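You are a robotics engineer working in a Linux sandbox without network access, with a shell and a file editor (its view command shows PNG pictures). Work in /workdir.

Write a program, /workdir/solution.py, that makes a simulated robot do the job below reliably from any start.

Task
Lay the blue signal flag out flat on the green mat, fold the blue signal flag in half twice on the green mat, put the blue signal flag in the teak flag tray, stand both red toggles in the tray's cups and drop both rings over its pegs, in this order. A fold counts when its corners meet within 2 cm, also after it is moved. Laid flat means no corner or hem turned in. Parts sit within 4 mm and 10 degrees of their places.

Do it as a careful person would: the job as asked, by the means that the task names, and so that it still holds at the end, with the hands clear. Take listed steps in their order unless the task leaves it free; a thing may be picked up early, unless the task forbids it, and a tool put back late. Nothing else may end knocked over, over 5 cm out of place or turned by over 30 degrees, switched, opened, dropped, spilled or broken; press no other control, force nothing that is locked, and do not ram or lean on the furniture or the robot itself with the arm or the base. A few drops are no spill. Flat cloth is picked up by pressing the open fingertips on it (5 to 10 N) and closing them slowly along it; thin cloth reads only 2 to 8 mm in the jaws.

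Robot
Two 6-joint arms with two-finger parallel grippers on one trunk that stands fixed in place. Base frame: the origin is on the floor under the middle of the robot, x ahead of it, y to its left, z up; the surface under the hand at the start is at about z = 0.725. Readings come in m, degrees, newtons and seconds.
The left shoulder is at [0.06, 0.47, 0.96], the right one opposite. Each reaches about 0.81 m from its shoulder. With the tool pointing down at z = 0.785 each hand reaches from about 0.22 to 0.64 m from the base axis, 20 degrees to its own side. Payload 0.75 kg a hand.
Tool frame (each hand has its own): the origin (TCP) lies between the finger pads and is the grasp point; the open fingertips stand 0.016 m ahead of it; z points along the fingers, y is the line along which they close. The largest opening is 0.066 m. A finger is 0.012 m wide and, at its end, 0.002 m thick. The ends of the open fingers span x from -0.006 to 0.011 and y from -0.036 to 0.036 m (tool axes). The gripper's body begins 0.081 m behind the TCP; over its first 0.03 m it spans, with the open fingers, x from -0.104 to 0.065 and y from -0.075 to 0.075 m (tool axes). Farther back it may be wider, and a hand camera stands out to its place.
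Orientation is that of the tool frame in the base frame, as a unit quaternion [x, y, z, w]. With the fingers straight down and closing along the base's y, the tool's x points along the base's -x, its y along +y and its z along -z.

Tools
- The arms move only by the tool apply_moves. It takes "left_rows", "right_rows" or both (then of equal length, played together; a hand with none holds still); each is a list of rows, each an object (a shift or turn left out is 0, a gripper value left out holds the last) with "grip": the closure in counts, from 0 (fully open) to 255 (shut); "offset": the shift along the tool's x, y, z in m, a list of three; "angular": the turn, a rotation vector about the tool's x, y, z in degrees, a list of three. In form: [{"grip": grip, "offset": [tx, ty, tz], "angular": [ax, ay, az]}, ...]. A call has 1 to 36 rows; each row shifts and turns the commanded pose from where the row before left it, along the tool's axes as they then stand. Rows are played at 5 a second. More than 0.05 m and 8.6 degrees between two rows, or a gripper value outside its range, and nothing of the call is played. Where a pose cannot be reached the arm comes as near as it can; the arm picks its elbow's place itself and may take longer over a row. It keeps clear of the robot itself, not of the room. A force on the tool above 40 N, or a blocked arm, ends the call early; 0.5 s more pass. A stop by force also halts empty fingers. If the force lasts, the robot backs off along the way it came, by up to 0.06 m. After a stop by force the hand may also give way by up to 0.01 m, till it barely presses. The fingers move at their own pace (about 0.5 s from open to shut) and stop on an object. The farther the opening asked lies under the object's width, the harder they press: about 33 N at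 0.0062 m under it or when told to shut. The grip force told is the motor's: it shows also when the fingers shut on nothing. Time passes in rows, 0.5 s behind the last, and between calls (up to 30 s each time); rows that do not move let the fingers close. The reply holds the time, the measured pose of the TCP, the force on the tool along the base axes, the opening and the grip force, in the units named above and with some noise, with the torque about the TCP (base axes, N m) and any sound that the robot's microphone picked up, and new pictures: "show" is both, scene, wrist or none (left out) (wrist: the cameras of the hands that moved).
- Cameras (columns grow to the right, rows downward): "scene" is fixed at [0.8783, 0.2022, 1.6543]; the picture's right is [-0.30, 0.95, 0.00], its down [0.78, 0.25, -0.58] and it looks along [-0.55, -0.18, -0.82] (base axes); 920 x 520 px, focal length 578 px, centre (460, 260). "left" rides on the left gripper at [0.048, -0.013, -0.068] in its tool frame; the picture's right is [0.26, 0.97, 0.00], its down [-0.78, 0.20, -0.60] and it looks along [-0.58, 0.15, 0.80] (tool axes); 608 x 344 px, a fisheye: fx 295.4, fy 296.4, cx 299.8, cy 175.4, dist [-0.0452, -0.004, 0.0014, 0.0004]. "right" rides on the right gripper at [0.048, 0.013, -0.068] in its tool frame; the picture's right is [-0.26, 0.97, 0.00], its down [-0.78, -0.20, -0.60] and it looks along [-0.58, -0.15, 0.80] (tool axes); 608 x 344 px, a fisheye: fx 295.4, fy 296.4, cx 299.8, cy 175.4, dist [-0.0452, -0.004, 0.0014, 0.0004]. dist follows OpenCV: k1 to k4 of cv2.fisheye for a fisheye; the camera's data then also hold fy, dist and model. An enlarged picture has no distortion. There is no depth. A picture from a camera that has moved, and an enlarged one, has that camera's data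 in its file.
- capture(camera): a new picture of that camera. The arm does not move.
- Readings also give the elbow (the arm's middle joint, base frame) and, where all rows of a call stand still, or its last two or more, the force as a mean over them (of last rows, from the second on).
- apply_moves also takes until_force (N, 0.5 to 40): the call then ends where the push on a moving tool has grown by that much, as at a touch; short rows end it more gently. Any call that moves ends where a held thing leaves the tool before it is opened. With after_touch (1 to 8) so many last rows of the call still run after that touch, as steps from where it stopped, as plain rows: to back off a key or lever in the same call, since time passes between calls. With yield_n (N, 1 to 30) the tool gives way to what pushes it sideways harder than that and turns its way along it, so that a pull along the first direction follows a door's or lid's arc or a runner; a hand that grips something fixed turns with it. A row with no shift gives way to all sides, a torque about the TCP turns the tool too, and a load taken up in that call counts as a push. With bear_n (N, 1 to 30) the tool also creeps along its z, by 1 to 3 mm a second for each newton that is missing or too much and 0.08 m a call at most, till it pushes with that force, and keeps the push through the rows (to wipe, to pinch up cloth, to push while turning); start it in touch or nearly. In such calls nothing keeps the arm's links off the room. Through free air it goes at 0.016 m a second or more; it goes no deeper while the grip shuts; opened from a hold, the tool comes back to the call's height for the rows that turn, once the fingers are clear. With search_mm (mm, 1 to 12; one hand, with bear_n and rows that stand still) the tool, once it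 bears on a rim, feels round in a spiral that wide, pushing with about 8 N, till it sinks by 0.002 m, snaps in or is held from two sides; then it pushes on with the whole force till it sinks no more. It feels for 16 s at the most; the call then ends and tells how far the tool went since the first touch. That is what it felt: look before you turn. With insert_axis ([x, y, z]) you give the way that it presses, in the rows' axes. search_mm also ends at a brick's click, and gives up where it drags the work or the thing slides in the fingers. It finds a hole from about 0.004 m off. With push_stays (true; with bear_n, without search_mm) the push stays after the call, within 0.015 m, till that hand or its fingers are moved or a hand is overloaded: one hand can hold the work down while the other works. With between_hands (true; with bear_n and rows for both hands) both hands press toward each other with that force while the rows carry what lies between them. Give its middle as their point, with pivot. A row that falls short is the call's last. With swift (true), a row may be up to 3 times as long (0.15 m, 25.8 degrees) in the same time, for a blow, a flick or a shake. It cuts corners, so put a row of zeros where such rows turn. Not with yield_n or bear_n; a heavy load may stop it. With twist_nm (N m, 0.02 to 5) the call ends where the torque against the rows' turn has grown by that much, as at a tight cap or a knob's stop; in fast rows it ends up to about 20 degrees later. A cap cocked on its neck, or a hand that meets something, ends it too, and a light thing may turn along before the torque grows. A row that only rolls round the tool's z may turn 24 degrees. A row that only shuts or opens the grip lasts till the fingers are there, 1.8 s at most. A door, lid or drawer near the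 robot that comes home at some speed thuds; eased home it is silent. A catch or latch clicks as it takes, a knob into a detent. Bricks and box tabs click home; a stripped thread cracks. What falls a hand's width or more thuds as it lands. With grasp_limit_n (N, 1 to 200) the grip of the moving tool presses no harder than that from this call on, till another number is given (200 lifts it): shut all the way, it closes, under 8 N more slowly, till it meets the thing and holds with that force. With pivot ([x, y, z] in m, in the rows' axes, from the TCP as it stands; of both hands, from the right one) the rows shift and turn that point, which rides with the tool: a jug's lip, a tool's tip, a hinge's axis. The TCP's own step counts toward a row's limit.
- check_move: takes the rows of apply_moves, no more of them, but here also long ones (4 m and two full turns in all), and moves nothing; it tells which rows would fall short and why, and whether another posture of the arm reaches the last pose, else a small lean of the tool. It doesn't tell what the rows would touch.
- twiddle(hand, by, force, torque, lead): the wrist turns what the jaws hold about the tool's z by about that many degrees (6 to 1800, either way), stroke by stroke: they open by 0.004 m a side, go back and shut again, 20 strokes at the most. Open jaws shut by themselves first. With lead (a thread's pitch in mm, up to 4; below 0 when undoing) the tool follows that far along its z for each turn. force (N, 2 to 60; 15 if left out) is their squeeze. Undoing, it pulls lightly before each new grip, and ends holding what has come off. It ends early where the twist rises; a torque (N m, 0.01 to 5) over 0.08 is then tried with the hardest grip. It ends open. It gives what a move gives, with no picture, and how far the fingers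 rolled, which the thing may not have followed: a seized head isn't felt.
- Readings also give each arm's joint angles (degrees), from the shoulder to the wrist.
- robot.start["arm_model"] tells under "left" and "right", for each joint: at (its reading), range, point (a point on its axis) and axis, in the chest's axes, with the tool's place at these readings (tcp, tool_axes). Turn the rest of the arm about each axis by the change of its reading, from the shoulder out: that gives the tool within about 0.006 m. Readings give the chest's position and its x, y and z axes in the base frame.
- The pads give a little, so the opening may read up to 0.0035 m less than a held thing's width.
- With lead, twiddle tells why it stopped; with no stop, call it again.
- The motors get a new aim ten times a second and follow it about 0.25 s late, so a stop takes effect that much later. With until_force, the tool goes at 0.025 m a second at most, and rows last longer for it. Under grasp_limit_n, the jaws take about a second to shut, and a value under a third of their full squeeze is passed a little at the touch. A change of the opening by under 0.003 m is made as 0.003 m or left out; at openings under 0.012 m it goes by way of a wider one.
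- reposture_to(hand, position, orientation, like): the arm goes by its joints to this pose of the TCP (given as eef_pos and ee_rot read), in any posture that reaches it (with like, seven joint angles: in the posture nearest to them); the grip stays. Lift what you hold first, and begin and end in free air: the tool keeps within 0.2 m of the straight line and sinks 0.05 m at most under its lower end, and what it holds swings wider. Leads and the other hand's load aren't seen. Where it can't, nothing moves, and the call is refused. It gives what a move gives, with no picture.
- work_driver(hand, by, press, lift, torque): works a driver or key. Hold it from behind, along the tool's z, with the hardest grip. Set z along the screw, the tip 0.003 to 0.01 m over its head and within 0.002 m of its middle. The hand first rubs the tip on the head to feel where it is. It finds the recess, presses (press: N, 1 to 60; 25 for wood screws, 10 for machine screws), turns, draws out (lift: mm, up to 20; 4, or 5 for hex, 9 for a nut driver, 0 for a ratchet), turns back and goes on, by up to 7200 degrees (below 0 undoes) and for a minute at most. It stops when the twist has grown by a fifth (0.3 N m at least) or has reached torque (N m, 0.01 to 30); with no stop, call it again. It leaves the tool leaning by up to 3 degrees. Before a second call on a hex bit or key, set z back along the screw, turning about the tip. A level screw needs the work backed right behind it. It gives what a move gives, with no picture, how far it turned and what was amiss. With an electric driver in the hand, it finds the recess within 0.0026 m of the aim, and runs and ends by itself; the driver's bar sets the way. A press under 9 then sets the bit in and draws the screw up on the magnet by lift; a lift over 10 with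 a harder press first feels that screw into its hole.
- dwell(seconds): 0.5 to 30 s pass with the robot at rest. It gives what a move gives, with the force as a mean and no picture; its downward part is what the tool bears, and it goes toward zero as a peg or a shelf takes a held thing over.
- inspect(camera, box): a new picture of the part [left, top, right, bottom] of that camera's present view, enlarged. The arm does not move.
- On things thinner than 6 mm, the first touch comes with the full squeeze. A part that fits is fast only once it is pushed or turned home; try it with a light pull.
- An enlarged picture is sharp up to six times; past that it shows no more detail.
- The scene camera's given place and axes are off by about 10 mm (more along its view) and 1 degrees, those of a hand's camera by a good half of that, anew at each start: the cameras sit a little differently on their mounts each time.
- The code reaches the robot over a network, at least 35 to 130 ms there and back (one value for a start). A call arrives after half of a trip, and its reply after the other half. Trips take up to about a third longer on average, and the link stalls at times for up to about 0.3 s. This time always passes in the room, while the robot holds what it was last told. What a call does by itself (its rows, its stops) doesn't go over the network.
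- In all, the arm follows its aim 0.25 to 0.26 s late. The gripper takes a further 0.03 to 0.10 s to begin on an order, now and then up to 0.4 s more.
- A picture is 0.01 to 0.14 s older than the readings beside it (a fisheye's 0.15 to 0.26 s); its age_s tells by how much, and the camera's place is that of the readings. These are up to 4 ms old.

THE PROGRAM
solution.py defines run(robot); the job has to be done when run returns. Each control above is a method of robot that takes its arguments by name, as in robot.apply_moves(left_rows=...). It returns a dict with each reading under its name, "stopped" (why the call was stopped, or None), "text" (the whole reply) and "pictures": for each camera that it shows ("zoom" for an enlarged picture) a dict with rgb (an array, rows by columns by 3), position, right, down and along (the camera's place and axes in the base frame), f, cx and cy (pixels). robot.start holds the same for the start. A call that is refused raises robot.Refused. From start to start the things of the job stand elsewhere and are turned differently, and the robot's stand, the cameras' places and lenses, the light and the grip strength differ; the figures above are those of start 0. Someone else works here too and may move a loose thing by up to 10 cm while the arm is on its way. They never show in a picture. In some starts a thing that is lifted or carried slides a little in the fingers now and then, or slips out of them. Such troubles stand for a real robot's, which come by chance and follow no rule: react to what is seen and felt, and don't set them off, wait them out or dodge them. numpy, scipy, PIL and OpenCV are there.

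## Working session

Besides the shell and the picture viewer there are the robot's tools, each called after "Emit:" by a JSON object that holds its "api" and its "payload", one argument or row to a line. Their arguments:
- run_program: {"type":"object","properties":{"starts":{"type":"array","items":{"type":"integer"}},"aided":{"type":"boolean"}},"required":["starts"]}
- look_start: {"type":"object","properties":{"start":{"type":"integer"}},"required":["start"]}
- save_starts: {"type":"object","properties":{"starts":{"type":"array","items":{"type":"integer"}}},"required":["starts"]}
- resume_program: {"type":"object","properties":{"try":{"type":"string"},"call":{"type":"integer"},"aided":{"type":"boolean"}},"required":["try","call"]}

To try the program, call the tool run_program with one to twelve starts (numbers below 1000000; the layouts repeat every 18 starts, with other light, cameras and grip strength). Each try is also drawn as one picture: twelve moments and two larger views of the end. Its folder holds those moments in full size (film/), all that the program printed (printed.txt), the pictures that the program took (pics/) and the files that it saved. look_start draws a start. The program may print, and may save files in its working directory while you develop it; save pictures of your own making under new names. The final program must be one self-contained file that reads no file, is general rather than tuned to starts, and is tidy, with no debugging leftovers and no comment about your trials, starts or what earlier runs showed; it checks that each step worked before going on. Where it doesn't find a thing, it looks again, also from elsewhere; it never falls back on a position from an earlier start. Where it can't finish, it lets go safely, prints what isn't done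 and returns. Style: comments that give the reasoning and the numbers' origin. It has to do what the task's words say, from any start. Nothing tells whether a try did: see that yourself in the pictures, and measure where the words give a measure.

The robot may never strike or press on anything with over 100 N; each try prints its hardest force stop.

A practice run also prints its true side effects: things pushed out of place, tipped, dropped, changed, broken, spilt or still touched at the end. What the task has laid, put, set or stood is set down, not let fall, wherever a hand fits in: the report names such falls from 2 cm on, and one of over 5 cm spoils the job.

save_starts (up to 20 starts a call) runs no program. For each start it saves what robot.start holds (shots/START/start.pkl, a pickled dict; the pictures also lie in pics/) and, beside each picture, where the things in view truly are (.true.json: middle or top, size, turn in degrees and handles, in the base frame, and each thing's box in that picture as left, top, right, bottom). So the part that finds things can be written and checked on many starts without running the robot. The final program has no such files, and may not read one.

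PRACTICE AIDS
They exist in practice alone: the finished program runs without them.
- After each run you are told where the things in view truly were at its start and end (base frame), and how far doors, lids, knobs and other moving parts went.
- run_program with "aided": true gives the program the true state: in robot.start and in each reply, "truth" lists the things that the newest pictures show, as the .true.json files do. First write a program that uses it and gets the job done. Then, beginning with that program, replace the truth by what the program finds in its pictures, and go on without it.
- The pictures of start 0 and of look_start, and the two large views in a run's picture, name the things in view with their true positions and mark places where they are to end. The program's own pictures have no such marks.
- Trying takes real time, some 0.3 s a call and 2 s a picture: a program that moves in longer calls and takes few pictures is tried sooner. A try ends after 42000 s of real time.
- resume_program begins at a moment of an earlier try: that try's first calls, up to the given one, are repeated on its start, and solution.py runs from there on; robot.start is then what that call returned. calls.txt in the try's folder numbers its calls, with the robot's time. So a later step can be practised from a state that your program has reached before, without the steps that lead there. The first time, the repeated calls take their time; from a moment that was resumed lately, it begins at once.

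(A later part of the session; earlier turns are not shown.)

```bash
cd /workdir; cat src/25_clear.py src/30_calib.py src/40_touch.py dev/devtools.py dev/fake.py dev/build.py
```

```text
# ---------------------------------------------------------------- reach and clearance

PLATFORM = np.array([0.18, 0.835])     # front and top of the robot's own platform, as pictured
# The hand as boxes (low corner, high corner) in tool axes, measured in pictures:
# rail, body and wrist, stalk, the box on it, and the camera.
HAND_BOXES = np.array([
    [[-0.028, -0.076, -0.100], [0.028, 0.076, -0.074]],
    [[-0.030, -0.028, -0.225], [0.030, 0.028, -0.074]],
    [[-0.070, -0.020, -0.140], [-0.030, 0.020, -0.100]],
    [[-0.110, -0.026, -0.138], [-0.064, 0.026, -0.094]],
    [[0.028, -0.026, -0.094], [0.063, 0.026, -0.066]]])


def finger_points(opening):
    """Points along the edges of both fingers, which widen and thicken from tip to root."""
    return np.array([[0.0025 + sx * (0.006 + 0.022 * s), sy * (opening / 2 + t * (0.002 + 0.025 * s)),
                      TIP - 0.075 * s]
                     for s in np.linspace(0, 1, 9) for sx in (-1, 1) for sy in (-1, 1) for t in (0, 1)])


BODY_POINTS = np.array([low + share * (high - low) for low, high in HAND_BOXES
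                        for share in itertools.product(np.linspace(0, 1, 4), repeat=3)])


def platform_gap(T):
    p = apply(T, BODY_POINTS)
    return np.maximum(p[:, 0] - PLATFORM[0], p[:, 2] - PLATFORM[1]).min()


def hand_gap(A, B):
    """The least distance between the bodies of two hands."""
    def one_way(T):
        p = apply(T, BODY_POINTS)[:, None]
        out = np.maximum(HAND_BOXES[:, 0] - p, p - HAND_BOXES[:, 1])
        return np.linalg.norm(np.maximum(out, 0), axis=-1).min()
    return min(one_way(inverse(A) @ B), one_way(inverse(B) @ A))
# ---------------------------------------------------------------- calibration on the mat

# The corner of each open fingertip that is nearest to the hand camera, in tool axes.
TIP_CORNERS = np.array([[0.0085, -0.0334, TIP], [0.0085, 0.0334, TIP]])


class Mat:
    """The mat's rectangle: middle x, y and turn. Its axes are ahead and to the left."""

    def __init__(self, x, y, yaw):
        self.place = np.array([x, y, yaw], float)

    @property
    def pose(self):
        return frame(turn(UP * self.place[2]), at(self.place, TABLE))

    @property
    def corners(self):
        signs = np.array([[-1, -1], [1, -1], [1, 1], [-1, 1]])
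        return apply(self.pose, np.c_[signs * MAT / 2, np.zeros(4)])


def find_mat(view):
    """The mat as the smallest rectangle round its green, or None."""
    plan = Plan(view, (0.5, 0.0), np.array([0.35, 0.6]), TABLE, 0.003)
    rgb = smooth(plan.rgb)
    parts = blobs(closed(opened(is_green(rgb), 1) | is_blue(rgb), 3))
    if not parts:
        return None
    green = plan.points[parts[0] & is_green(rgb)][:, :2].astype(np.float32)
    if len(green) < 1000:
        return None
    middle, size, angle = cv2.minAreaRect(green)
    if np.abs(np.sort(size) - MAT).max() > 0.06:
        return None
    return Mat(*middle, np.radians(wrapped(angle + (90 if size[0] > size[1] else 0), 180)))


class MatEdges:
    """The points of one picture where green borders on the grey table."""

    def __init__(self, view):
        self.view = view
        rgb = smooth(view.rgb)
        p, n = edges(rgb[..., 0] + rgb[..., 2], 5)
        inside, outside = sample(rgb, p - 3.5 * n) + 1, sample(rgb, p + 3.5 * n) + 1
        # The table is 1.44 times as bright as the mat in green, and a further 1.23 and
        # 1.19 times in red and blue, whatever the camera's colour cast.
        gain = outside / inside
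        gain[:, ::2] /= gain[:, 1:2]
        keep = np.all(np.abs(gain - [1.24, 1.46, 1.19]) < [0.11, 0.22, 0.08], axis=1)
        self.p, self.n, self.table = p[keep][::3], n[keep][::3], outside[keep][::3]
        self.rays = view.own_rays(self.p)
        self.side = np.full(len(self.p), -1)

    def angles(self, corners):
        """The angle by which each point's ray misses each side of the mat."""
        a = apply(inverse(self.view.pose), corners)
        return self.rays @ unit(np.cross(a, np.roll(a, -1, 0))).T

    def match(self, corners, tolerance):
        """Give each point the side of the mat that it runs along, if it is near enough."""
        here, out, along = (self.view.on_level(self.p + d, TABLE)
                            for d in (0, self.n, self.n[:, ::-1] * [-1, 1]))
        sides = np.roll(corners, -1, 0) - corners
        reach = (here @ sides.T - np.sum(corners * sides, 1)) / np.sum(sides ** 2, 1)
        fits = ((np.abs(unit(along - here) @ unit(sides).T) > 0.93) & (np.abs(reach - 0.5) < 0.6)
                & ((out - here) @ np.cross(sides, UP).T > 0))
        miss = np.where(fits, np.abs(self.angles(corners)), np.inf)
        self.side = np.where(miss.min(1, initial=np.inf) < tolerance, miss.argmin(1), -1)

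    def misses(self, corners):
        used = self.side >= 0
        return self.angles(corners)[used, self.side[used]] * 300       # in pixels of a hand camera


def fit_line(points):
    """A line through 2-D points as (normal, offset)."""
    middle = points.mean(0)
    normal = np.linalg.svd(points - middle, full_matrices=False)[2][1]
    return normal, normal @ middle


def find_fingertips(views):
    """Pixels of the two fingertip corners, and the mask of the open fingers.

    Over pictures from several poses only the fingers stay black throughout.
    """
    value = smooth(np.max([v.rgb for v in views], axis=0).max(2), 0.8)
    dark, light = np.percentile(value, 15), np.percentile(value[:100, 200:400], 10)
    black = value < (dark + light) / 2
    rim, normal = edges(value, 8)
    rim = rim[sample(value, rim - 3 * normal) < (dark + light) / 2]
    tips = []
    # The fingers reach in from both sides; their corners are the extremes up and inward.
    for inward, columns in ((1, slice(120, 300)), (-1, slice(300, 490))):
        window = np.zeros_like(black)
        window[:, columns] = opened(black, 1)[:, columns]
        fingers = blobs(window, 2000)
        if not fingers:
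            return None, black
        p = np.argwhere(fingers[0])[:, ::-1]
        way = unit([0.6 * inward, -1])
        corner = p[np.argmax(p @ way)]
        off = rim - corner
        near = np.abs(np.linalg.norm(off, axis=1) - 9) < 5
        flank = off @ [way[1], -way[0]] > 0
        if min(np.sum(near & flank), np.sum(near & ~flank)) < 5:
            return None, black
        normals, offsets = zip(fit_line(rim[near & flank]), fit_line(rim[near & ~flank]))
        tips.append(np.linalg.solve(normals, offsets))
    return np.array(tips), black


def adjust(rig, mat, seen, fingertips):
    """Fit the mat's place, the joint offsets and the camera mounts to all that was seen."""
    # Each unknown with how far it is expected to be off (m and radians); the
    # figures for joints and mounts follow the robot's data sheet.
    hand_mount = [0.012] * 3 + [0.006] * 3
    unknowns = [(mat, "place", [1.0] * 3), (rig.scene, "mount", [0.02] * 3 + [0.012] * 3)]
    for arm in rig.arms:
        unknowns += [(arm, "offsets", [0.015] * 3 + [0.04] * 3), (arm, "mount", hand_mount)]
    spread = np.concatenate([s for _, _, s in unknowns])
    guess = np.r_[mat.place, np.zeros(len(spread) - 3)]

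    def misses(x):
        rest = x * spread + guess
        for owner, name, s in unknowns:
            setattr(owner, name, rest[:len(s)])
            rest = rest[len(s):]
        corners, out = mat.corners, [x]
        for e in seen:
            e.view.place()
            # Play in the joints moves a whole picture, so its points count as a few only.
            out.append(e.misses(corners) * 0.5)
        for view, tool, pixels in fingertips:
            camera = inverse(tool) @ view.told @ nudge(view.owner.mount)
            ahead = unit(apply(inverse(camera), TIP_CORNERS))
            out.append(np.tile((ahead - view.own_rays(pixels)).ravel() * 300, 4))
        return np.concatenate(out)

    x = (np.concatenate([getattr(o, n) for o, n, _ in unknowns]) - guess) / spread
    for tolerance in (0.16, 0.06, 0.02, 0.008):
        misses(x)
        for e in seen:
            e.match(mat.corners, tolerance)
        x = least_squares(misses, x, loss="soft_l1", x_scale="jac", max_nfev=12).x
    misses(x)


# Poses from which the left hand looks at the mat (the right one mirrors them):
# x, y from the mat's middle line, z, yaw, lean, roll. They differ in every joint,
# so that each joint's offset shows, and they span the places where the hand works.
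CALIBRATION_POSES = [
    (0.32, 0.17, 1.00, -10, -15, 0),
    (0.29, 0.16, 0.85, 20, -5, -15),
    (0.30, 0.20, 0.84, -40, 20, 5),
    (0.42, 0.18, 0.85, -125, 0, 0),
    (0.42, 0.21, 0.96, -95, -10, -10),
    (0.45, 0.36, 0.90, -115, 5, 15),
    (0.30, 0.38, 0.85, -65, 10, -10),
]


def calibrate(rig):
    """Find the mat, and with it the true poses of both hands and of all cameras."""
    scene = View(rig.robot.start["pictures"]["scene"], rig.scene)
    mat = find_mat(scene)
    seen, fingertips = [MatEdges(scene)], []
    for x, y, z, yaw, lean, roll in CALIBRATION_POSES:
        poses = {arm: frame(attitude(arm.side * yaw, lean, arm.side * roll),
                            [x, mat.place[1] + arm.side * y, z]) for arm in rig.arms}
        reply = rig.move(poses, 0.23, rest=2, show="wrist")
        seen += [MatEdges(View(reply["pictures"][arm.name], arm, arm.joints)) for arm in rig.arms]
    for arm in rig.arms:
        views = [e.view for e in seen if e.view.owner is arm]
        pixels, arm.fingers = find_fingertips(views)
        fingertips.append((views[-1], arm.told, pixels))
    adjust(rig, mat, seen, fingertips)
    for camera in [rig.scene] + rig.arms:
        table = np.vstack([e.table[e.side >= 0] for e in seen if e.view.owner is camera])
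        camera.balance = np.median(table[:, 1:2] / table, axis=0)
    return mat
# ---------------------------------------------------------------- handling cloth

def lifted(poses, height):
    return {arm: shifted(T, UP * height) for arm, T in poses.items()}


def resting(T):
    """The pose raised so that the lowest edge of leaning fingertips is where their middle was."""
    return shifted(T, -UP * min(x * T[2, 0] for x in (-0.0035, 0.0085)))


def press(rig, goals, force, opening=JAW, clear=0.005, within=0.0012):
    """Set the fingertips down on their goals, from so far above, and bear on them."""
    goals = {arm: resting(T) for arm, T in goals.items()}
    rig.move(lifted(goals, clear + 0.025), 0.2, jaws={arm: opening for arm in goals})
    rig.move(lifted(goals, clear), 0.05, free=False)
    logarm(rig,'down',lifted(goals,clear))
    rig.settle(lifted(goals, clear), within, tries=3, level=True)
    rig.move(lifted(goals, 0.0005), 0.03, free=False)
    logarm(rig,'touch',goals)
    bear(rig, {arm: force for arm in goals})
    logarm(rig,'bear',goals)


def bear(rig, forces):
    """Push straight down until each hand feels its force."""
    asked = dict(forces)
    for _ in range(4):
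        rig.run({arm: [arm.joints] * 2 for arm in forces}, rest=1,
                push={arm: -UP * f for arm, f in asked.items()})
        # On the way down the joints' friction adds about 2 N to the reading.
        felt = {arm: arm.force[2] - 2.0 for arm in forces}
        log('   felt',[round(f,1) for f in felt.values()],[round(f,1) for f in asked.values()])
        if all(-0.2 < felt[arm] / f - 1 < 0.7 for arm, f in forces.items()):
            return
        for arm, f in forces.items():
            asked[arm] = np.clip(asked[arm] + 0.5 * (f - felt[arm]), 0.6 * f, 1.6 * f)


def slope(arm):
    """How far the line between the fingertips is off level, in radians."""
    return np.arcsin(arm.pose[2, 1])


def levelling(arm, aim=0.0):
    """The command that brings the slope to its aim by the wrist alone and leaves it at ease."""
    T, axes, _ = arm.chain(arm.joints + arm.offsets)
    step = np.linalg.solve(axes[3:].T, (aim - slope(arm)) * unit(np.cross(T[:3, 1], UP)))
    lead = step + STICTION[3:] * np.clip(step / 0.003, -1, 1)
    return np.r_[arm.command[:3], (arm.joints + arm.bend(arm.joints, arm.push))[3:] + lead]


def stroke(rig, arms, openings, force, aims=None):
    """Slide the bearing fingertips through these openings, in stages, levelling as they go."""
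    for stage in openings:
        for _ in range(3):
            commands = {arm: [levelling(arm, aims[arm] if aims else 0.0)] * len(stage) for arm in arms}
            reply = rig.play(commands, {arm: [255 * (1 - w / JAW) for w in stage] for arm in arms})
            log('   stroke',stage,[f"{a.name[0]} {np.degrees(slope(a)):.2f} z{(tips_of(a.pose)[2]-TABLE)*1000:.1f} F{a.force[2]:.0f} w{a.width*1000:.1f}" for a in arms],(reply['stopped'] or '')[:60])
            if not reply["stopped"]:
                break
            # The cloth creeping under the pads can read as a slip, which ends the call and the push.
            for arm in arms:
                arm.push = np.zeros(3)
            stage = stage[-1:] if len(stage) < 3 else [w for w in stage if w < max(a.width for a in arms)] or stage[-1:]
            bear(rig, {arm: force for arm in arms})


SHUTTING = [[JAW], [0.060], [0.053], [0.043], [0.03, 0.016, 0, 0]]


def pinch(rig, arms, force, aims=None):
    """Shut the jaws along the cloth. Steps of 12 mm are slow enough and keep the grip firm."""
    stroke(rig, arms, SHUTTING, force, aims)


def drag(rig, goals, force, speed=0.05):
    """Slide the bearing fingertips to new places; the cloth goes with them."""
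    ways = {arm: (tips_of(T) - tips_of(arm.pose)) * [1, 1, 0] for arm, T in goals.items()}
    push = {arm: force * (0.5 * d / (np.linalg.norm(d) + 0.004) - UP) for arm, d in ways.items()}
    rig.move({arm: tips_at(at(tips_of(T), tips_of(arm.pose)[2]), T[:3, :3])
              for arm, T in goals.items()}, speed, push=push)
    logarm(rig,'drag',goals)


class Bar:
    """The hands that hold one fold, moved as if they were joined by a bar."""

    def __init__(self, poses, way):
        self.poses, self.way = poses, way
        self.middle = at(np.mean([tips_of(T) for T in poses.values()], axis=0), TABLE)

    def at(self, xy, height, swing=0.0, tilt=0.0, lean=0.0):
        """Poses with the bar swung about the vertical, and the fingers tilted to trail."""
        R = turn(UP * np.radians(swing)) @ turn(np.cross(UP, self.way) * np.radians(tilt))
        move = frame(R, at(xy, TABLE + height)) @ frame(np.eye(3), -self.middle)
        more = turn([0, -np.radians(lean), 0])
        return {arm: move @ tips_at(tips_of(T), T[:3, :3] @ more) for arm, T in self.poses.items()}

    def path(self, stations):
        poses = [self.at(*s) for s in stations]
        return {arm: [p[arm] for p in poses] for arm in self.poses}
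import pickle, os, time, traceback
np.set_printoptions(suppress=True,linewidth=200,precision=4)
_f=open("log.txt","w")
def log(*a):
    _f.write(" ".join(str(i) for i in a)+"\n"); _f.flush()
def thing(r,name): return [t for t in r.get('truth',[]) if t['name']==name]
def logflag(rig,tag=''):
    f=thing(rig.reply,'blue signal flag')
    if f: f=f[0]; log('   flag',tag,f['own_corners'],'open',f['lies_open'],'top',f['top_z'])
    return f
def logarm(rig,tag,goals=None):
    for a in goals or rig.arms:
        log(f"{tag:9s}{a.name[0]} t{rig.reply['t']:.1f} tip",tips_of(a.pose).round(4),'err',((tips_of(a.pose)-tips_of(goals[a]))*1000).round(1) if goals else '','F',a.force,'w',a.width,rig.reply[a.name+'_grasp_force'],rig.reply['stopped'] or '')
def save_cal(rig,mat,name='cal.pkl'):
    pickle.dump(dict(bal=[c.balance for c in [rig.scene]+rig.arms],fingers=[a.fingers for a in rig.arms],mat=mat.place,scene=rig.scene.mount,arms={a.name:(a.offsets,a.mount,a.command,a.grip) for a in rig.arms}),open(name,'wb'))
def load_cal(rig,name,cmd=False):
    d=pickle.load(open(name,'rb')); rig.scene.mount=d['scene']
    for c,b in zip([rig.scene]+rig.arms,d['bal']): c.balance=b
    for a,f in zip(rig.arms,d['fingers']): a.fingers=f
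    for a in rig.arms:
        a.offsets,a.mount=d['arms'][a.name][:2]
        if cmd: a.command,a.grip=d['arms'][a.name][2:]
    return Mat(*d['mat'])

_n=[0]
def snap(rig,tag,c=(0.42,0.02),half=0.26,z=TABLE):
    P=rig.scene_view.pixels(np.array([[c[0]+a*half*0.8,c[1]+b*half,z] for a in(-1,1) for b in(-1,1)]))
    v=rig.look(rig.scene,np.r_[np.maximum(P.min(0),0),np.minimum(P.max(0),[919,519])])
    keep(v,tag); return v
def keep(v,tag):
    _n[0]+=1; cv2.imwrite(f's{_n[0]:02d}_{tag}.jpg',np.clip(v.rgb[...,::-1],0,255).astype(np.uint8))
START=int(os.getcwd().split('start')[-1].split('_')[0])
"""A kinematic stand-in for syntax/reach checks: replays pictures, moves perfectly."""
import pickle,sys,os,numpy as np,json
from scipy.spatial.transform import Rotation as Rot
class Fake:
    class Refused(Exception): pass
    def __init__(s,start):
        s.start=pickle.load(open(f'/workdir/shots/{start}/start.pkl','rb')); s.start['truth']=json.load(open(f'/workdir/shots/{start}/pics/000_scene.true.json'))['things']; s.r=dict(s.start)
    def apply_moves(s,**k):
        r=dict(s.r)
        for h in('left','right'):
            p=np.array(r[h+'_eef_pos']);R=Rot.from_quat(r[h+'_ee_rot']);rows=k.get(h+'_rows',[]); assert len(rows)<=36
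            for w in rows:
                assert np.linalg.norm(w['offset'])<=0.05*(3 if k.get('swift') else 1) and np.linalg.norm(w['angular'])<=8.6*(3 if k.get('swift') else 1) and 0<=w.get('grip',0)<=255,w
                p=p+R.apply(w['offset']);R=R*Rot.from_rotvec(w['angular'],degrees=True); r['t']+=0.2/len([x for x in k if x.endswith('rows')])
                a=s.arms[h]; q,ok=a.solve(s.S.frame(R.as_matrix(),p),np.radians(r[h+'_joint angles'])[a.real]); 
                if not ok: print('unreachable',h,p)
                J=np.zeros(7);J[a.real]=np.degrees(q);r[h+'_joint angles']=J
                if 'grip' in w: r[h+'_grip_width']=0.066*(1-w['grip']/255)
            r[h+'_eef_pos']=p;r[h+'_ee_rot']=R.as_quat(); r[h+'_ft_force']=[0,0,s.arms[h].felt]
        r['t']+=0.5; s.r=r; return r
    def capture(s,camera): return s.r
    def inspect(s,camera,box): return {'pictures':{'zoom':s.start['pictures'][camera]}}
if __name__=='__main__':
    st=int(sys.argv[1]); d=f'/tmp/fake_start{st}'; os.makedirs(d,exist_ok=True); os.chdir(d); sys.path.insert(0,'/workdir')
    import solution as S
    f=Fake(st%18); f.S=S; f.arms={h:S.Arm(h,f.start) for h in('left','right')}
    for a in f.arms.values(): a.felt=0
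    S.STIFFNESS=S.STIFFNESS*1e4; S.STICTION=S.STICTION*1e-3; S.bear=lambda *a:None
    def cal(rig):
        for a in rig.arms: a.fingers=None
        return S.Mat(*f.start['truth'][1]['top'][:2],0)
    S.FAKE=True; S.calibrate=cal; S.load_cal=lambda rig,*a,**k: cal(rig); S.run(f); print('t',f.r['t'])
"""build.py [experiment.py]: solution.py = src/*.py (+ dev helpers + experiment)"""
import sys,glob
s='\n\n'.join(open(f).read() for f in sorted(glob.glob('/workdir/src/*.py')))
open('/workdir/dev/sol.py','w').write(s)
if len(sys.argv)>1: s+='\n\n'+open('/workdir/dev/devtools.py').read()+'\n\n'+'\n\n'.join(open(f).read() for f in sys.argv[1:])
open('/workdir/solution.py','w').write(s)
compile(s,'solution.py','exec')
```

Emit:
{"api": "run_program", "payload": {
  "starts": [0,18,36,54,72,90,108,126,144,162,180,198],
  "aided": true
}}

```text
start 0: the program ran to its end; ended at 134 s after 122 calls; force stops 0; side effects: none; picture: runs/021_start0/film.png
truly, at the start (base frame, m): blue signal flag middle [0.416, 0.02, 0.732], its own corners [[0.277, 0.141, 0.725], [0.268, -0.113, 0.736], [0.568, -0.105, 0.725], [0.572, 0.09, 0.727]], 63% lying open; green mat top [0.415, 0.005, 0.725], turned -90.0 degrees; teak flag tray inside top [0.408, -0.359, 0.731], turned -66.0 degrees; teak flag tray middle [0.385, -0.369, 0.741], turned -66.0 degrees; flag toggle middle [0.268, 0.445, 0.747], turned 27.0 degrees; halyard ring middle [0.282, 0.4, 0.735], turned -65.0 degrees; flag toggle middle [0.329, 0.341, 0.756], turned -42.0 degrees; halyard ring middle [0.374, 0.336, 0.737], turned -177.0 degrees; toggle board middle [0.314, 0.325, 0.733], turned -98.0 degrees
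truly, at the end (base frame, m): blue signal flag middle [0.361, -0.028, 0.731], its own corners [[0.326, 0.046, 0.725], [0.348, 0.021, 0.755], [0.341, 0.037, 0.728], [0.339, 0.03, 0.726]], 20% lying open; green mat top [0.415, 0.005, 0.725], turned -90.0 degrees; teak flag tray inside top [0.408, -0.359, 0.731], turned -66.0 degrees; teak flag tray middle [0.385, -0.369, 0.741], turned -66.0 degrees; flag toggle middle [0.268, 0.445, 0.747], turned 27.0 degrees; halyard ring middle [0.282, 0.4, 0.735], turned -65.0 degrees; flag toggle middle [0.329, 0.341, 0.756], turned -42.0 degrees; halyard ring middle [0.374, 0.336, 0.737], turned -177.0 degrees; toggle board middle [0.314, 0.325, 0.733], turned -98.0 degrees

start 18: the program ran to its end; ended at 114 s after 94 calls; force stops 0; side effects: signal flag is still touched; picture: runs/021_start18/film.png
truly, at the start (base frame, m): blue signal flag middle [0.416, 0.02, 0.732], its own corners [[0.277, 0.141, 0.725], [0.268, -0.113, 0.736], [0.568, -0.105, 0.725], [0.572, 0.09, 0.727]], 63% lying open; green mat top [0.415, 0.005, 0.725], turned -90.0 degrees; teak flag tray inside top [0.408, -0.359, 0.731], turned -66.0 degrees; teak flag tray middle [0.385, -0.369, 0.741], turned -66.0 degrees; flag toggle middle [0.268, 0.445, 0.747], turned 27.0 degrees; halyard ring middle [0.282, 0.4, 0.735], turned -65.0 degrees; flag toggle middle [0.329, 0.341, 0.756], turned -42.0 degrees; halyard ring middle [0.374, 0.336, 0.737], turned -177.0 degrees; toggle board middle [0.314, 0.325, 0.733], turned -98.0 degrees
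truly, at the end (base frame, m): blue signal flag middle [0.361, -0.022, 0.736], its own corners [[0.265, 0.14, 0.734], [0.368, -0.192, 0.744], [0.393, -0.191, 0.785], [0.293, 0.144, 0.731]], 38% lying open; green mat top [0.415, 0.005, 0.725], turned -90.0 degrees; teak flag tray inside top [0.408, -0.359, 0.731], turned -66.0 degrees; teak flag tray middle [0.385, -0.369, 0.741], turned -66.0 degrees; flag toggle middle [0.268, 0.445, 0.747], turned 27.0 degrees; halyard ring middle [0.282, 0.4, 0.735], turned -65.0 degrees; flag toggle middle [0.329, 0.341, 0.756], turned -42.0 degrees; halyard ring middle [0.374, 0.336, 0.737], turned -177.0 degrees; toggle board middle [0.314, 0.325, 0.733], turned -98.0 degrees

start 36: the program ran to its end; ended at 117 s after 101 calls; force stops 0; side effects: none; picture: runs/021_start36/film.png
truly, at the start (base frame, m): blue signal flag middle [0.416, 0.02, 0.732], its own corners [[0.277, 0.141, 0.725], [0.268, -0.113, 0.736], [0.568, -0.105, 0.725], [0.572, 0.09, 0.727]], 63% lying open; green mat top [0.415, 0.005, 0.725], turned -90.0 degrees; teak flag tray inside top [0.408, -0.359, 0.731], turned -66.0 degrees; teak flag tray middle [0.385, -0.369, 0.741], turned -66.0 degrees; flag toggle middle [0.268, 0.445, 0.747], turned 27.0 degrees; halyard ring middle [0.282, 0.4, 0.735], turned -65.0 degrees; flag toggle middle [0.329, 0.341, 0.756], turned -42.0 degrees; halyard ring middle [0.374, 0.336, 0.737], turned -177.0 degrees; toggle board middle [0.314, 0.325, 0.733], turned -98.0 degrees
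truly, at the end (base frame, m): blue signal flag middle [0.375, -0.052, 0.735], its own corners [[0.282, 0.032, 0.725], [0.349, 0.016, 0.754], [0.361, 0.022, 0.745], [0.4, 0.006, 0.739]], 25% lying open; green mat top [0.415, 0.005, 0.725], turned -90.0 degrees; teak flag tray inside top [0.408, -0.359, 0.731], turned -66.0 degrees; teak flag tray middle [0.385, -0.369, 0.741], turned -66.0 degrees; flag toggle middle [0.268, 0.445, 0.747], turned 27.0 degrees; halyard ring middle [0.282, 0.4, 0.735], turned -65.0 degrees; flag toggle middle [0.329, 0.341, 0.756], turned -42.0 degrees; halyard ring middle [0.374, 0.336, 0.737], turned -177.0 degrees; toggle board middle [0.314, 0.325, 0.733], turned -98.0 degrees

start 54: the program ran to its end; ended at 95 s after 73 calls; force stops 0; side effects: none; picture: runs/021_start54/film.png
truly, at the start (base frame, m): blue signal flag middle [0.416, 0.02, 0.732], its own corners [[0.277, 0.141, 0.725], [0.268, -0.113, 0.736], [0.568, -0.105, 0.725], [0.572, 0.09, 0.727]], 63% lying open; green mat top [0.415, 0.005, 0.725], turned -90.0 degrees; teak flag tray inside top [0.408, -0.359, 0.731], turned -66.0 degrees; teak flag tray middle [0.385, -0.369, 0.741], turned -66.0 degrees; flag toggle middle [0.268, 0.445, 0.747], turned 27.0 degrees; halyard ring middle [0.282, 0.4, 0.735], turned -65.0 degrees; flag toggle middle [0.329, 0.341, 0.756], turned -42.0 degrees; halyard ring middle [0.374, 0.336, 0.737], turned -177.0 degrees; toggle board middle [0.314, 0.325, 0.733], turned -98.0 degrees
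truly, at the end (base frame, m): blue signal flag middle [0.355, -0.056, 0.732], its own corners [[0.303, 0.034, 0.725], [0.342, -0.002, 0.767], [0.356, 0.043, 0.739], [0.361, 0.002, 0.735]], 21% lying open; green mat top [0.415, 0.005, 0.725], turned -90.0 degrees; teak flag tray inside top [0.408, -0.359, 0.731], turned -66.0 degrees; teak flag tray middle [0.385, -0.369, 0.741], turned -66.0 degrees; flag toggle middle [0.268, 0.445, 0.747], turned 27.0 degrees; halyard ring middle [0.282, 0.4, 0.735], turned -65.0 degrees; flag toggle middle [0.329, 0.341, 0.756], turned -42.0 degrees; halyard ring middle [0.374, 0.336, 0.737], turned -177.0 degrees; toggle board middle [0.314, 0.325, 0.733], turned -98.0 degrees

start 72: the program ran to its end; ended at 47 s after 41 calls; force stops 0; side effects: none; picture: runs/021_start72/film.png
truly, at the start (base frame, m): blue signal flag middle [0.416, 0.02, 0.732], its own corners [[0.277, 0.141, 0.725], [0.268, -0.113, 0.736], [0.568, -0.105, 0.725], [0.572, 0.09, 0.727]], 63% lying open; green mat top [0.415, 0.005, 0.725], turned -90.0 degrees; teak flag tray inside top [0.408, -0.359, 0.731], turned -66.0 degrees; teak flag tray middle [0.385, -0.369, 0.741], turned -66.0 degrees; flag toggle middle [0.268, 0.445, 0.747], turned 27.0 degrees; halyard ring middle [0.282, 0.4, 0.735], turned -65.0 degrees; flag toggle middle [0.329, 0.341, 0.756], turned -42.0 degrees; halyard ring middle [0.374, 0.336, 0.737], turned -177.0 degrees; toggle board middle [0.314, 0.325, 0.733], turned -98.0 degrees
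truly, at the end (base frame, m): blue signal flag middle [0.434, -0.002, 0.727], its own corners [[0.287, 0.187, 0.725], [0.289, -0.186, 0.738], [0.57, -0.166, 0.737], [0.57, 0.147, 0.744]], 92% lying open; green mat top [0.415, 0.005, 0.725], turned -90.0 degrees; teak flag tray inside top [0.408, -0.359, 0.731], turned -66.0 degrees; teak flag tray middle [0.385, -0.369, 0.741], turned -66.0 degrees; flag toggle middle [0.268, 0.445, 0.747], turned 27.0 degrees; halyard ring middle [0.282, 0.4, 0.735], turned -65.0 degrees; flag toggle middle [0.329, 0.341, 0.756], turned -42.0 degrees; halyard ring middle [0.374, 0.336, 0.737], turned -177.0 degrees; toggle board middle [0.314, 0.325, 0.733], turned -98.0 degrees; teak scrubbing brush middle [0.895, -0.365, 0.745], turned -97.0 degrees

start 90: the program ran to its end; ended at 41 s after 35 calls; force stops 0; side effects: signal flag is still touched; picture: runs/021_start90/film.png
truly, at the start (base frame, m): blue signal flag middle [0.416, 0.02, 0.732], its own corners [[0.277, 0.141, 0.725], [0.268, -0.113, 0.736], [0.568, -0.105, 0.725], [0.572, 0.09, 0.727]], 63% lying open; green mat top [0.415, 0.005, 0.725], turned -90.0 degrees; teak flag tray inside top [0.408, -0.359, 0.731], turned -66.0 degrees; teak flag tray middle [0.385, -0.369, 0.741], turned -66.0 degrees; flag toggle middle [0.268, 0.445, 0.747], turned 27.0 degrees; halyard ring middle [0.282, 0.4, 0.735], turned -65.0 degrees; flag toggle middle [0.329, 0.341, 0.756], turned -42.0 degrees; halyard ring middle [0.374, 0.336, 0.737], turned -177.0 degrees; toggle board middle [0.314, 0.325, 0.733], turned -98.0 degrees
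truly, at the end (base frame, m): blue signal flag middle [0.439, -0.006, 0.73], its own corners [[0.296, 0.183, 0.725], [0.296, -0.191, 0.736], [0.562, -0.185, 0.767], [0.553, 0.174, 0.733]], 86% lying open; green mat top [0.415, 0.005, 0.725], turned -90.0 degrees; teak flag tray inside top [0.408, -0.359, 0.731], turned -66.0 degrees; teak flag tray middle [0.385, -0.369, 0.741], turned -66.0 degrees; flag toggle middle [0.268, 0.445, 0.747], turned 27.0 degrees; halyard ring middle [0.282, 0.4, 0.735], turned -65.0 degrees; flag toggle middle [0.329, 0.341, 0.756], turned -42.0 degrees; halyard ring middle [0.374, 0.336, 0.737], turned -177.0 degrees; toggle board middle [0.314, 0.325, 0.733], turned -98.0 degrees; teak scrubbing brush middle [0.895, -0.365, 0.745], turned -97.0 degrees

start 108: the program ran to its end; ended at 103 s after 92 calls; force stops 0; side effects: none; picture: runs/021_start108/film.png
truly, at the start (base frame, m): blue signal flag middle [0.416, 0.02, 0.732], its own corners [[0.277, 0.141, 0.725], [0.268, -0.113, 0.736], [0.568, -0.105, 0.725], [0.572, 0.09, 0.727]], 63% lying open; green mat top [0.415, 0.005, 0.725], turned -90.0 degrees; teak flag tray inside top [0.408, -0.359, 0.731], turned -66.0 degrees; teak flag tray middle [0.385, -0.369, 0.741], turned -66.0 degrees; flag toggle middle [0.268, 0.445, 0.747], turned 27.0 degrees; halyard ring middle [0.282, 0.4, 0.735], turned -65.0 degrees; flag toggle middle [0.329, 0.341, 0.756], turned -42.0 degrees; halyard ring middle [0.374, 0.336, 0.737], turned -177.0 degrees; toggle board middle [0.314, 0.325, 0.733], turned -98.0 degrees
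truly, at the end (base frame, m): blue signal flag middle [0.308, -0.066, 0.733], its own corners [[0.261, 0.013, 0.725], [0.273, 0.0, 0.751], [0.275, 0.011, 0.726], [0.276, 0.014, 0.727]], 23% lying open; green mat top [0.415, 0.005, 0.725], turned -90.0 degrees; teak flag tray inside top [0.408, -0.359, 0.731], turned -66.0 degrees; teak flag tray middle [0.385, -0.369, 0.741], turned -66.0 degrees; flag toggle middle [0.268, 0.445, 0.747], turned 27.0 degrees; halyard ring middle [0.282, 0.4, 0.735], turned -65.0 degrees; flag toggle middle [0.329, 0.341, 0.756], turned -42.0 degrees; halyard ring middle [0.374, 0.336, 0.737], turned -177.0 degrees; toggle board middle [0.314, 0.325, 0.733], turned -98.0 degrees

start 126: the program ran to its end; ended at 112 s after 97 calls; force stops 0; side effects: none; picture: runs/021_start126/film.png
truly, at the start (base frame, m): blue signal flag middle [0.416, 0.02, 0.732], its own corners [[0.277, 0.141, 0.725], [0.268, -0.113, 0.736], [0.568, -0.105, 0.725], [0.572, 0.09, 0.727]], 63% lying open; green mat top [0.415, 0.005, 0.725], turned -90.0 degrees; teak flag tray inside top [0.408, -0.359, 0.731], turned -66.0 degrees; teak flag tray middle [0.385, -0.369, 0.741], turned -66.0 degrees; flag toggle middle [0.268, 0.445, 0.747], turned 27.0 degrees; halyard ring middle [0.282, 0.4, 0.735], turned -65.0 degrees; flag toggle middle [0.329, 0.341, 0.756], turned -42.0 degrees; halyard ring middle [0.374, 0.336, 0.737], turned -177.0 degrees; toggle board middle [0.314, 0.325, 0.733], turned -98.0 degrees
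truly, at the end (base frame, m): blue signal flag middle [0.324, -0.062, 0.732], its own corners [[0.275, 0.008, 0.725], [0.274, -0.005, 0.763], [0.283, 0.01, 0.725], [0.272, 0.002, 0.727]], 22% lying open; green mat top [0.415, 0.005, 0.725], turned -90.0 degrees; teak flag tray inside top [0.408, -0.359, 0.731], turned -66.0 degrees; teak flag tray middle [0.385, -0.369, 0.741], turned -66.0 degrees; flag toggle middle [0.268, 0.445, 0.747], turned 27.0 degrees; halyard ring middle [0.282, 0.4, 0.735], turned -65.0 degrees; flag toggle middle [0.329, 0.341, 0.756], turned -42.0 degrees; halyard ring middle [0.374, 0.336, 0.737], turned -177.0 degrees; toggle board middle [0.314, 0.325, 0.733], turned -98.0 degrees

start 144: the program ran to its end; ended at 86 s after 74 calls; force stops 0; side effects: none; picture: runs/021_start144/film.png
truly, at the start (base frame, m): blue signal flag middle [0.416, 0.02, 0.732], its own corners [[0.277, 0.141, 0.725], [0.268, -0.113, 0.736], [0.568, -0.105, 0.725], [0.572, 0.09, 0.727]], 63% lying open; green mat top [0.415, 0.005, 0.725], turned -90.0 degrees; teak flag tray inside top [0.408, -0.359, 0.731], turned -66.0 degrees; teak flag tray middle [0.385, -0.369, 0.741], turned -66.0 degrees; flag toggle middle [0.268, 0.445, 0.747], turned 27.0 degrees; halyard ring middle [0.282, 0.4, 0.735], turned -65.0 degrees; flag toggle middle [0.329, 0.341, 0.756], turned -42.0 degrees; halyard ring middle [0.374, 0.336, 0.737], turned -177.0 degrees; toggle board middle [0.314, 0.325, 0.733], turned -98.0 degrees
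truly, at the end (base frame, m): blue signal flag middle [0.303, -0.073, 0.736], its own corners [[0.291, 0.059, 0.725], [0.272, 0.014, 0.737], [0.376, -0.131, 0.725], [0.296, 0.045, 0.73]], 29% lying open; green mat top [0.415, 0.005, 0.725], turned -90.0 degrees; teak flag tray inside top [0.408, -0.359, 0.731], turned -66.0 degrees; teak flag tray middle [0.385, -0.369, 0.741], turned -66.0 degrees; flag toggle middle [0.268, 0.445, 0.747], turned 27.0 degrees; halyard ring middle [0.282, 0.4, 0.735], turned -65.0 degrees; flag toggle middle [0.329, 0.341, 0.756], turned -42.0 degrees; halyard ring middle [0.374, 0.336, 0.737], turned -177.0 degrees; toggle board middle [0.314, 0.325, 0.733], turned -98.0 degrees

start 162: the program ran to its end; ended at 89 s after 72 calls; force stops 0; side effects: signal flag is still touched; picture: runs/021_start162/film.png
truly, at the start (base frame, m): blue signal flag middle [0.416, 0.02, 0.732], its own corners [[0.277, 0.141, 0.725], [0.268, -0.113, 0.736], [0.568, -0.105, 0.725], [0.572, 0.09, 0.727]], 63% lying open; green mat top [0.415, 0.005, 0.725], turned -90.0 degrees; teak flag tray inside top [0.408, -0.359, 0.731], turned -66.0 degrees; teak flag tray middle [0.385, -0.369, 0.741], turned -66.0 degrees; flag toggle middle [0.268, 0.445, 0.747], turned 27.0 degrees; halyard ring middle [0.282, 0.4, 0.735], turned -65.0 degrees; flag toggle middle [0.329, 0.341, 0.756], turned -42.0 degrees; halyard ring middle [0.374, 0.336, 0.737], turned -177.0 degrees; toggle board middle [0.314, 0.325, 0.733], turned -98.0 degrees
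truly, at the end (base frame, m): blue signal flag middle [0.34, -0.019, 0.734], its own corners [[0.266, 0.149, 0.73], [0.301, -0.183, 0.73], [0.291, -0.145, 0.792], [0.28, 0.13, 0.738]], 43% lying open; green mat top [0.415, 0.005, 0.725], turned -90.0 degrees; teak flag tray inside top [0.408, -0.359, 0.731], turned -66.0 degrees; teak flag tray middle [0.385, -0.369, 0.741], turned -66.0 degrees; flag toggle middle [0.268, 0.445, 0.747], turned 27.0 degrees; halyard ring middle [0.282, 0.4, 0.735], turned -65.0 degrees; flag toggle middle [0.329, 0.341, 0.756], turned -42.0 degrees; halyard ring middle [0.374, 0.336, 0.737], turned -177.0 degrees; toggle board middle [0.314, 0.325, 0.733], turned -98.0 degrees

start 180: the program ran to its end; ended at 48 s after 42 calls; force stops 0; side effects: signal flag is still touched; picture: runs/021_start180/film.png
truly, at the start (base frame, m): blue signal flag middle [0.416, 0.02, 0.732], its own corners [[0.277, 0.141, 0.725], [0.268, -0.113, 0.736], [0.568, -0.105, 0.725], [0.572, 0.09, 0.727]], 63% lying open; green mat top [0.415, 0.005, 0.725], turned -90.0 degrees; teak flag tray inside top [0.408, -0.359, 0.731], turned -66.0 degrees; teak flag tray middle [0.385, -0.369, 0.741], turned -66.0 degrees; flag toggle middle [0.268, 0.445, 0.747], turned 27.0 degrees; halyard ring middle [0.282, 0.4, 0.735], turned -65.0 degrees; flag toggle middle [0.329, 0.341, 0.756], turned -42.0 degrees; halyard ring middle [0.374, 0.336, 0.737], turned -177.0 degrees; toggle board middle [0.314, 0.325, 0.733], turned -98.0 degrees
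truly, at the end (base frame, m): blue signal flag middle [0.444, -0.004, 0.734], its own corners [[0.282, 0.17, 0.725], [0.322, -0.205, 0.734], [0.585, -0.156, 0.788], [0.572, 0.154, 0.753]], 90% lying open; green mat top [0.415, 0.005, 0.725], turned -90.0 degrees; teak flag tray inside top [0.408, -0.359, 0.731], turned -66.0 degrees; teak flag tray middle [0.385, -0.369, 0.741], turned -66.0 degrees; flag toggle middle [0.268, 0.445, 0.747], turned 27.0 degrees; halyard ring middle [0.282, 0.4, 0.735], turned -65.0 degrees; flag toggle middle [0.329, 0.341, 0.756], turned -42.0 degrees; halyard ring middle [0.374, 0.336, 0.737], turned -177.0 degrees; toggle board middle [0.314, 0.325, 0.733], turned -98.0 degrees; teak scrubbing brush middle [0.895, -0.365, 0.745], turned -97.0 degrees

start 198: the program ran to its end; ended at 95 s after 78 calls; force stops 0; side effects: signal flag is still touched; picture: runs/021_start198/film.png
truly, at the start (base frame, m): blue signal flag middle [0.416, 0.02, 0.732], its own corners [[0.277, 0.141, 0.725], [0.268, -0.113, 0.736], [0.568, -0.105, 0.725], [0.572, 0.09, 0.727]], 63% lying open; green mat top [0.415, 0.005, 0.725], turned -90.0 degrees; teak flag tray inside top [0.408, -0.359, 0.731], turned -66.0 degrees; teak flag tray middle [0.385, -0.369, 0.741], turned -66.0 degrees; flag toggle middle [0.268, 0.445, 0.747], turned 27.0 degrees; halyard ring middle [0.282, 0.4, 0.735], turned -65.0 degrees; flag toggle middle [0.329, 0.341, 0.756], turned -42.0 degrees; halyard ring middle [0.374, 0.336, 0.737], turned -177.0 degrees; toggle board middle [0.314, 0.325, 0.733], turned -98.0 degrees
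truly, at the end (base frame, m): blue signal flag middle [0.347, -0.018, 0.73], its own corners [[0.291, 0.165, 0.725], [0.307, -0.185, 0.729], [0.313, -0.16, 0.777], [0.297, 0.161, 0.735]], 44% lying open; green mat top [0.415, 0.005, 0.725], turned -90.0 degrees; teak flag tray inside top [0.408, -0.359, 0.731], turned -66.0 degrees; teak flag tray middle [0.385, -0.369, 0.741], turned -66.0 degrees; flag toggle middle [0.268, 0.445, 0.747], turned 27.0 degrees; halyard ring middle [0.282, 0.4, 0.735], turned -65.0 degrees; flag toggle middle [0.329, 0.341, 0.756], turned -42.0 degrees; halyard ring middle [0.374, 0.336, 0.737], turned -177.0 degrees; toggle board middle [0.314, 0.325, 0.733], turned -98.0 degrees
```

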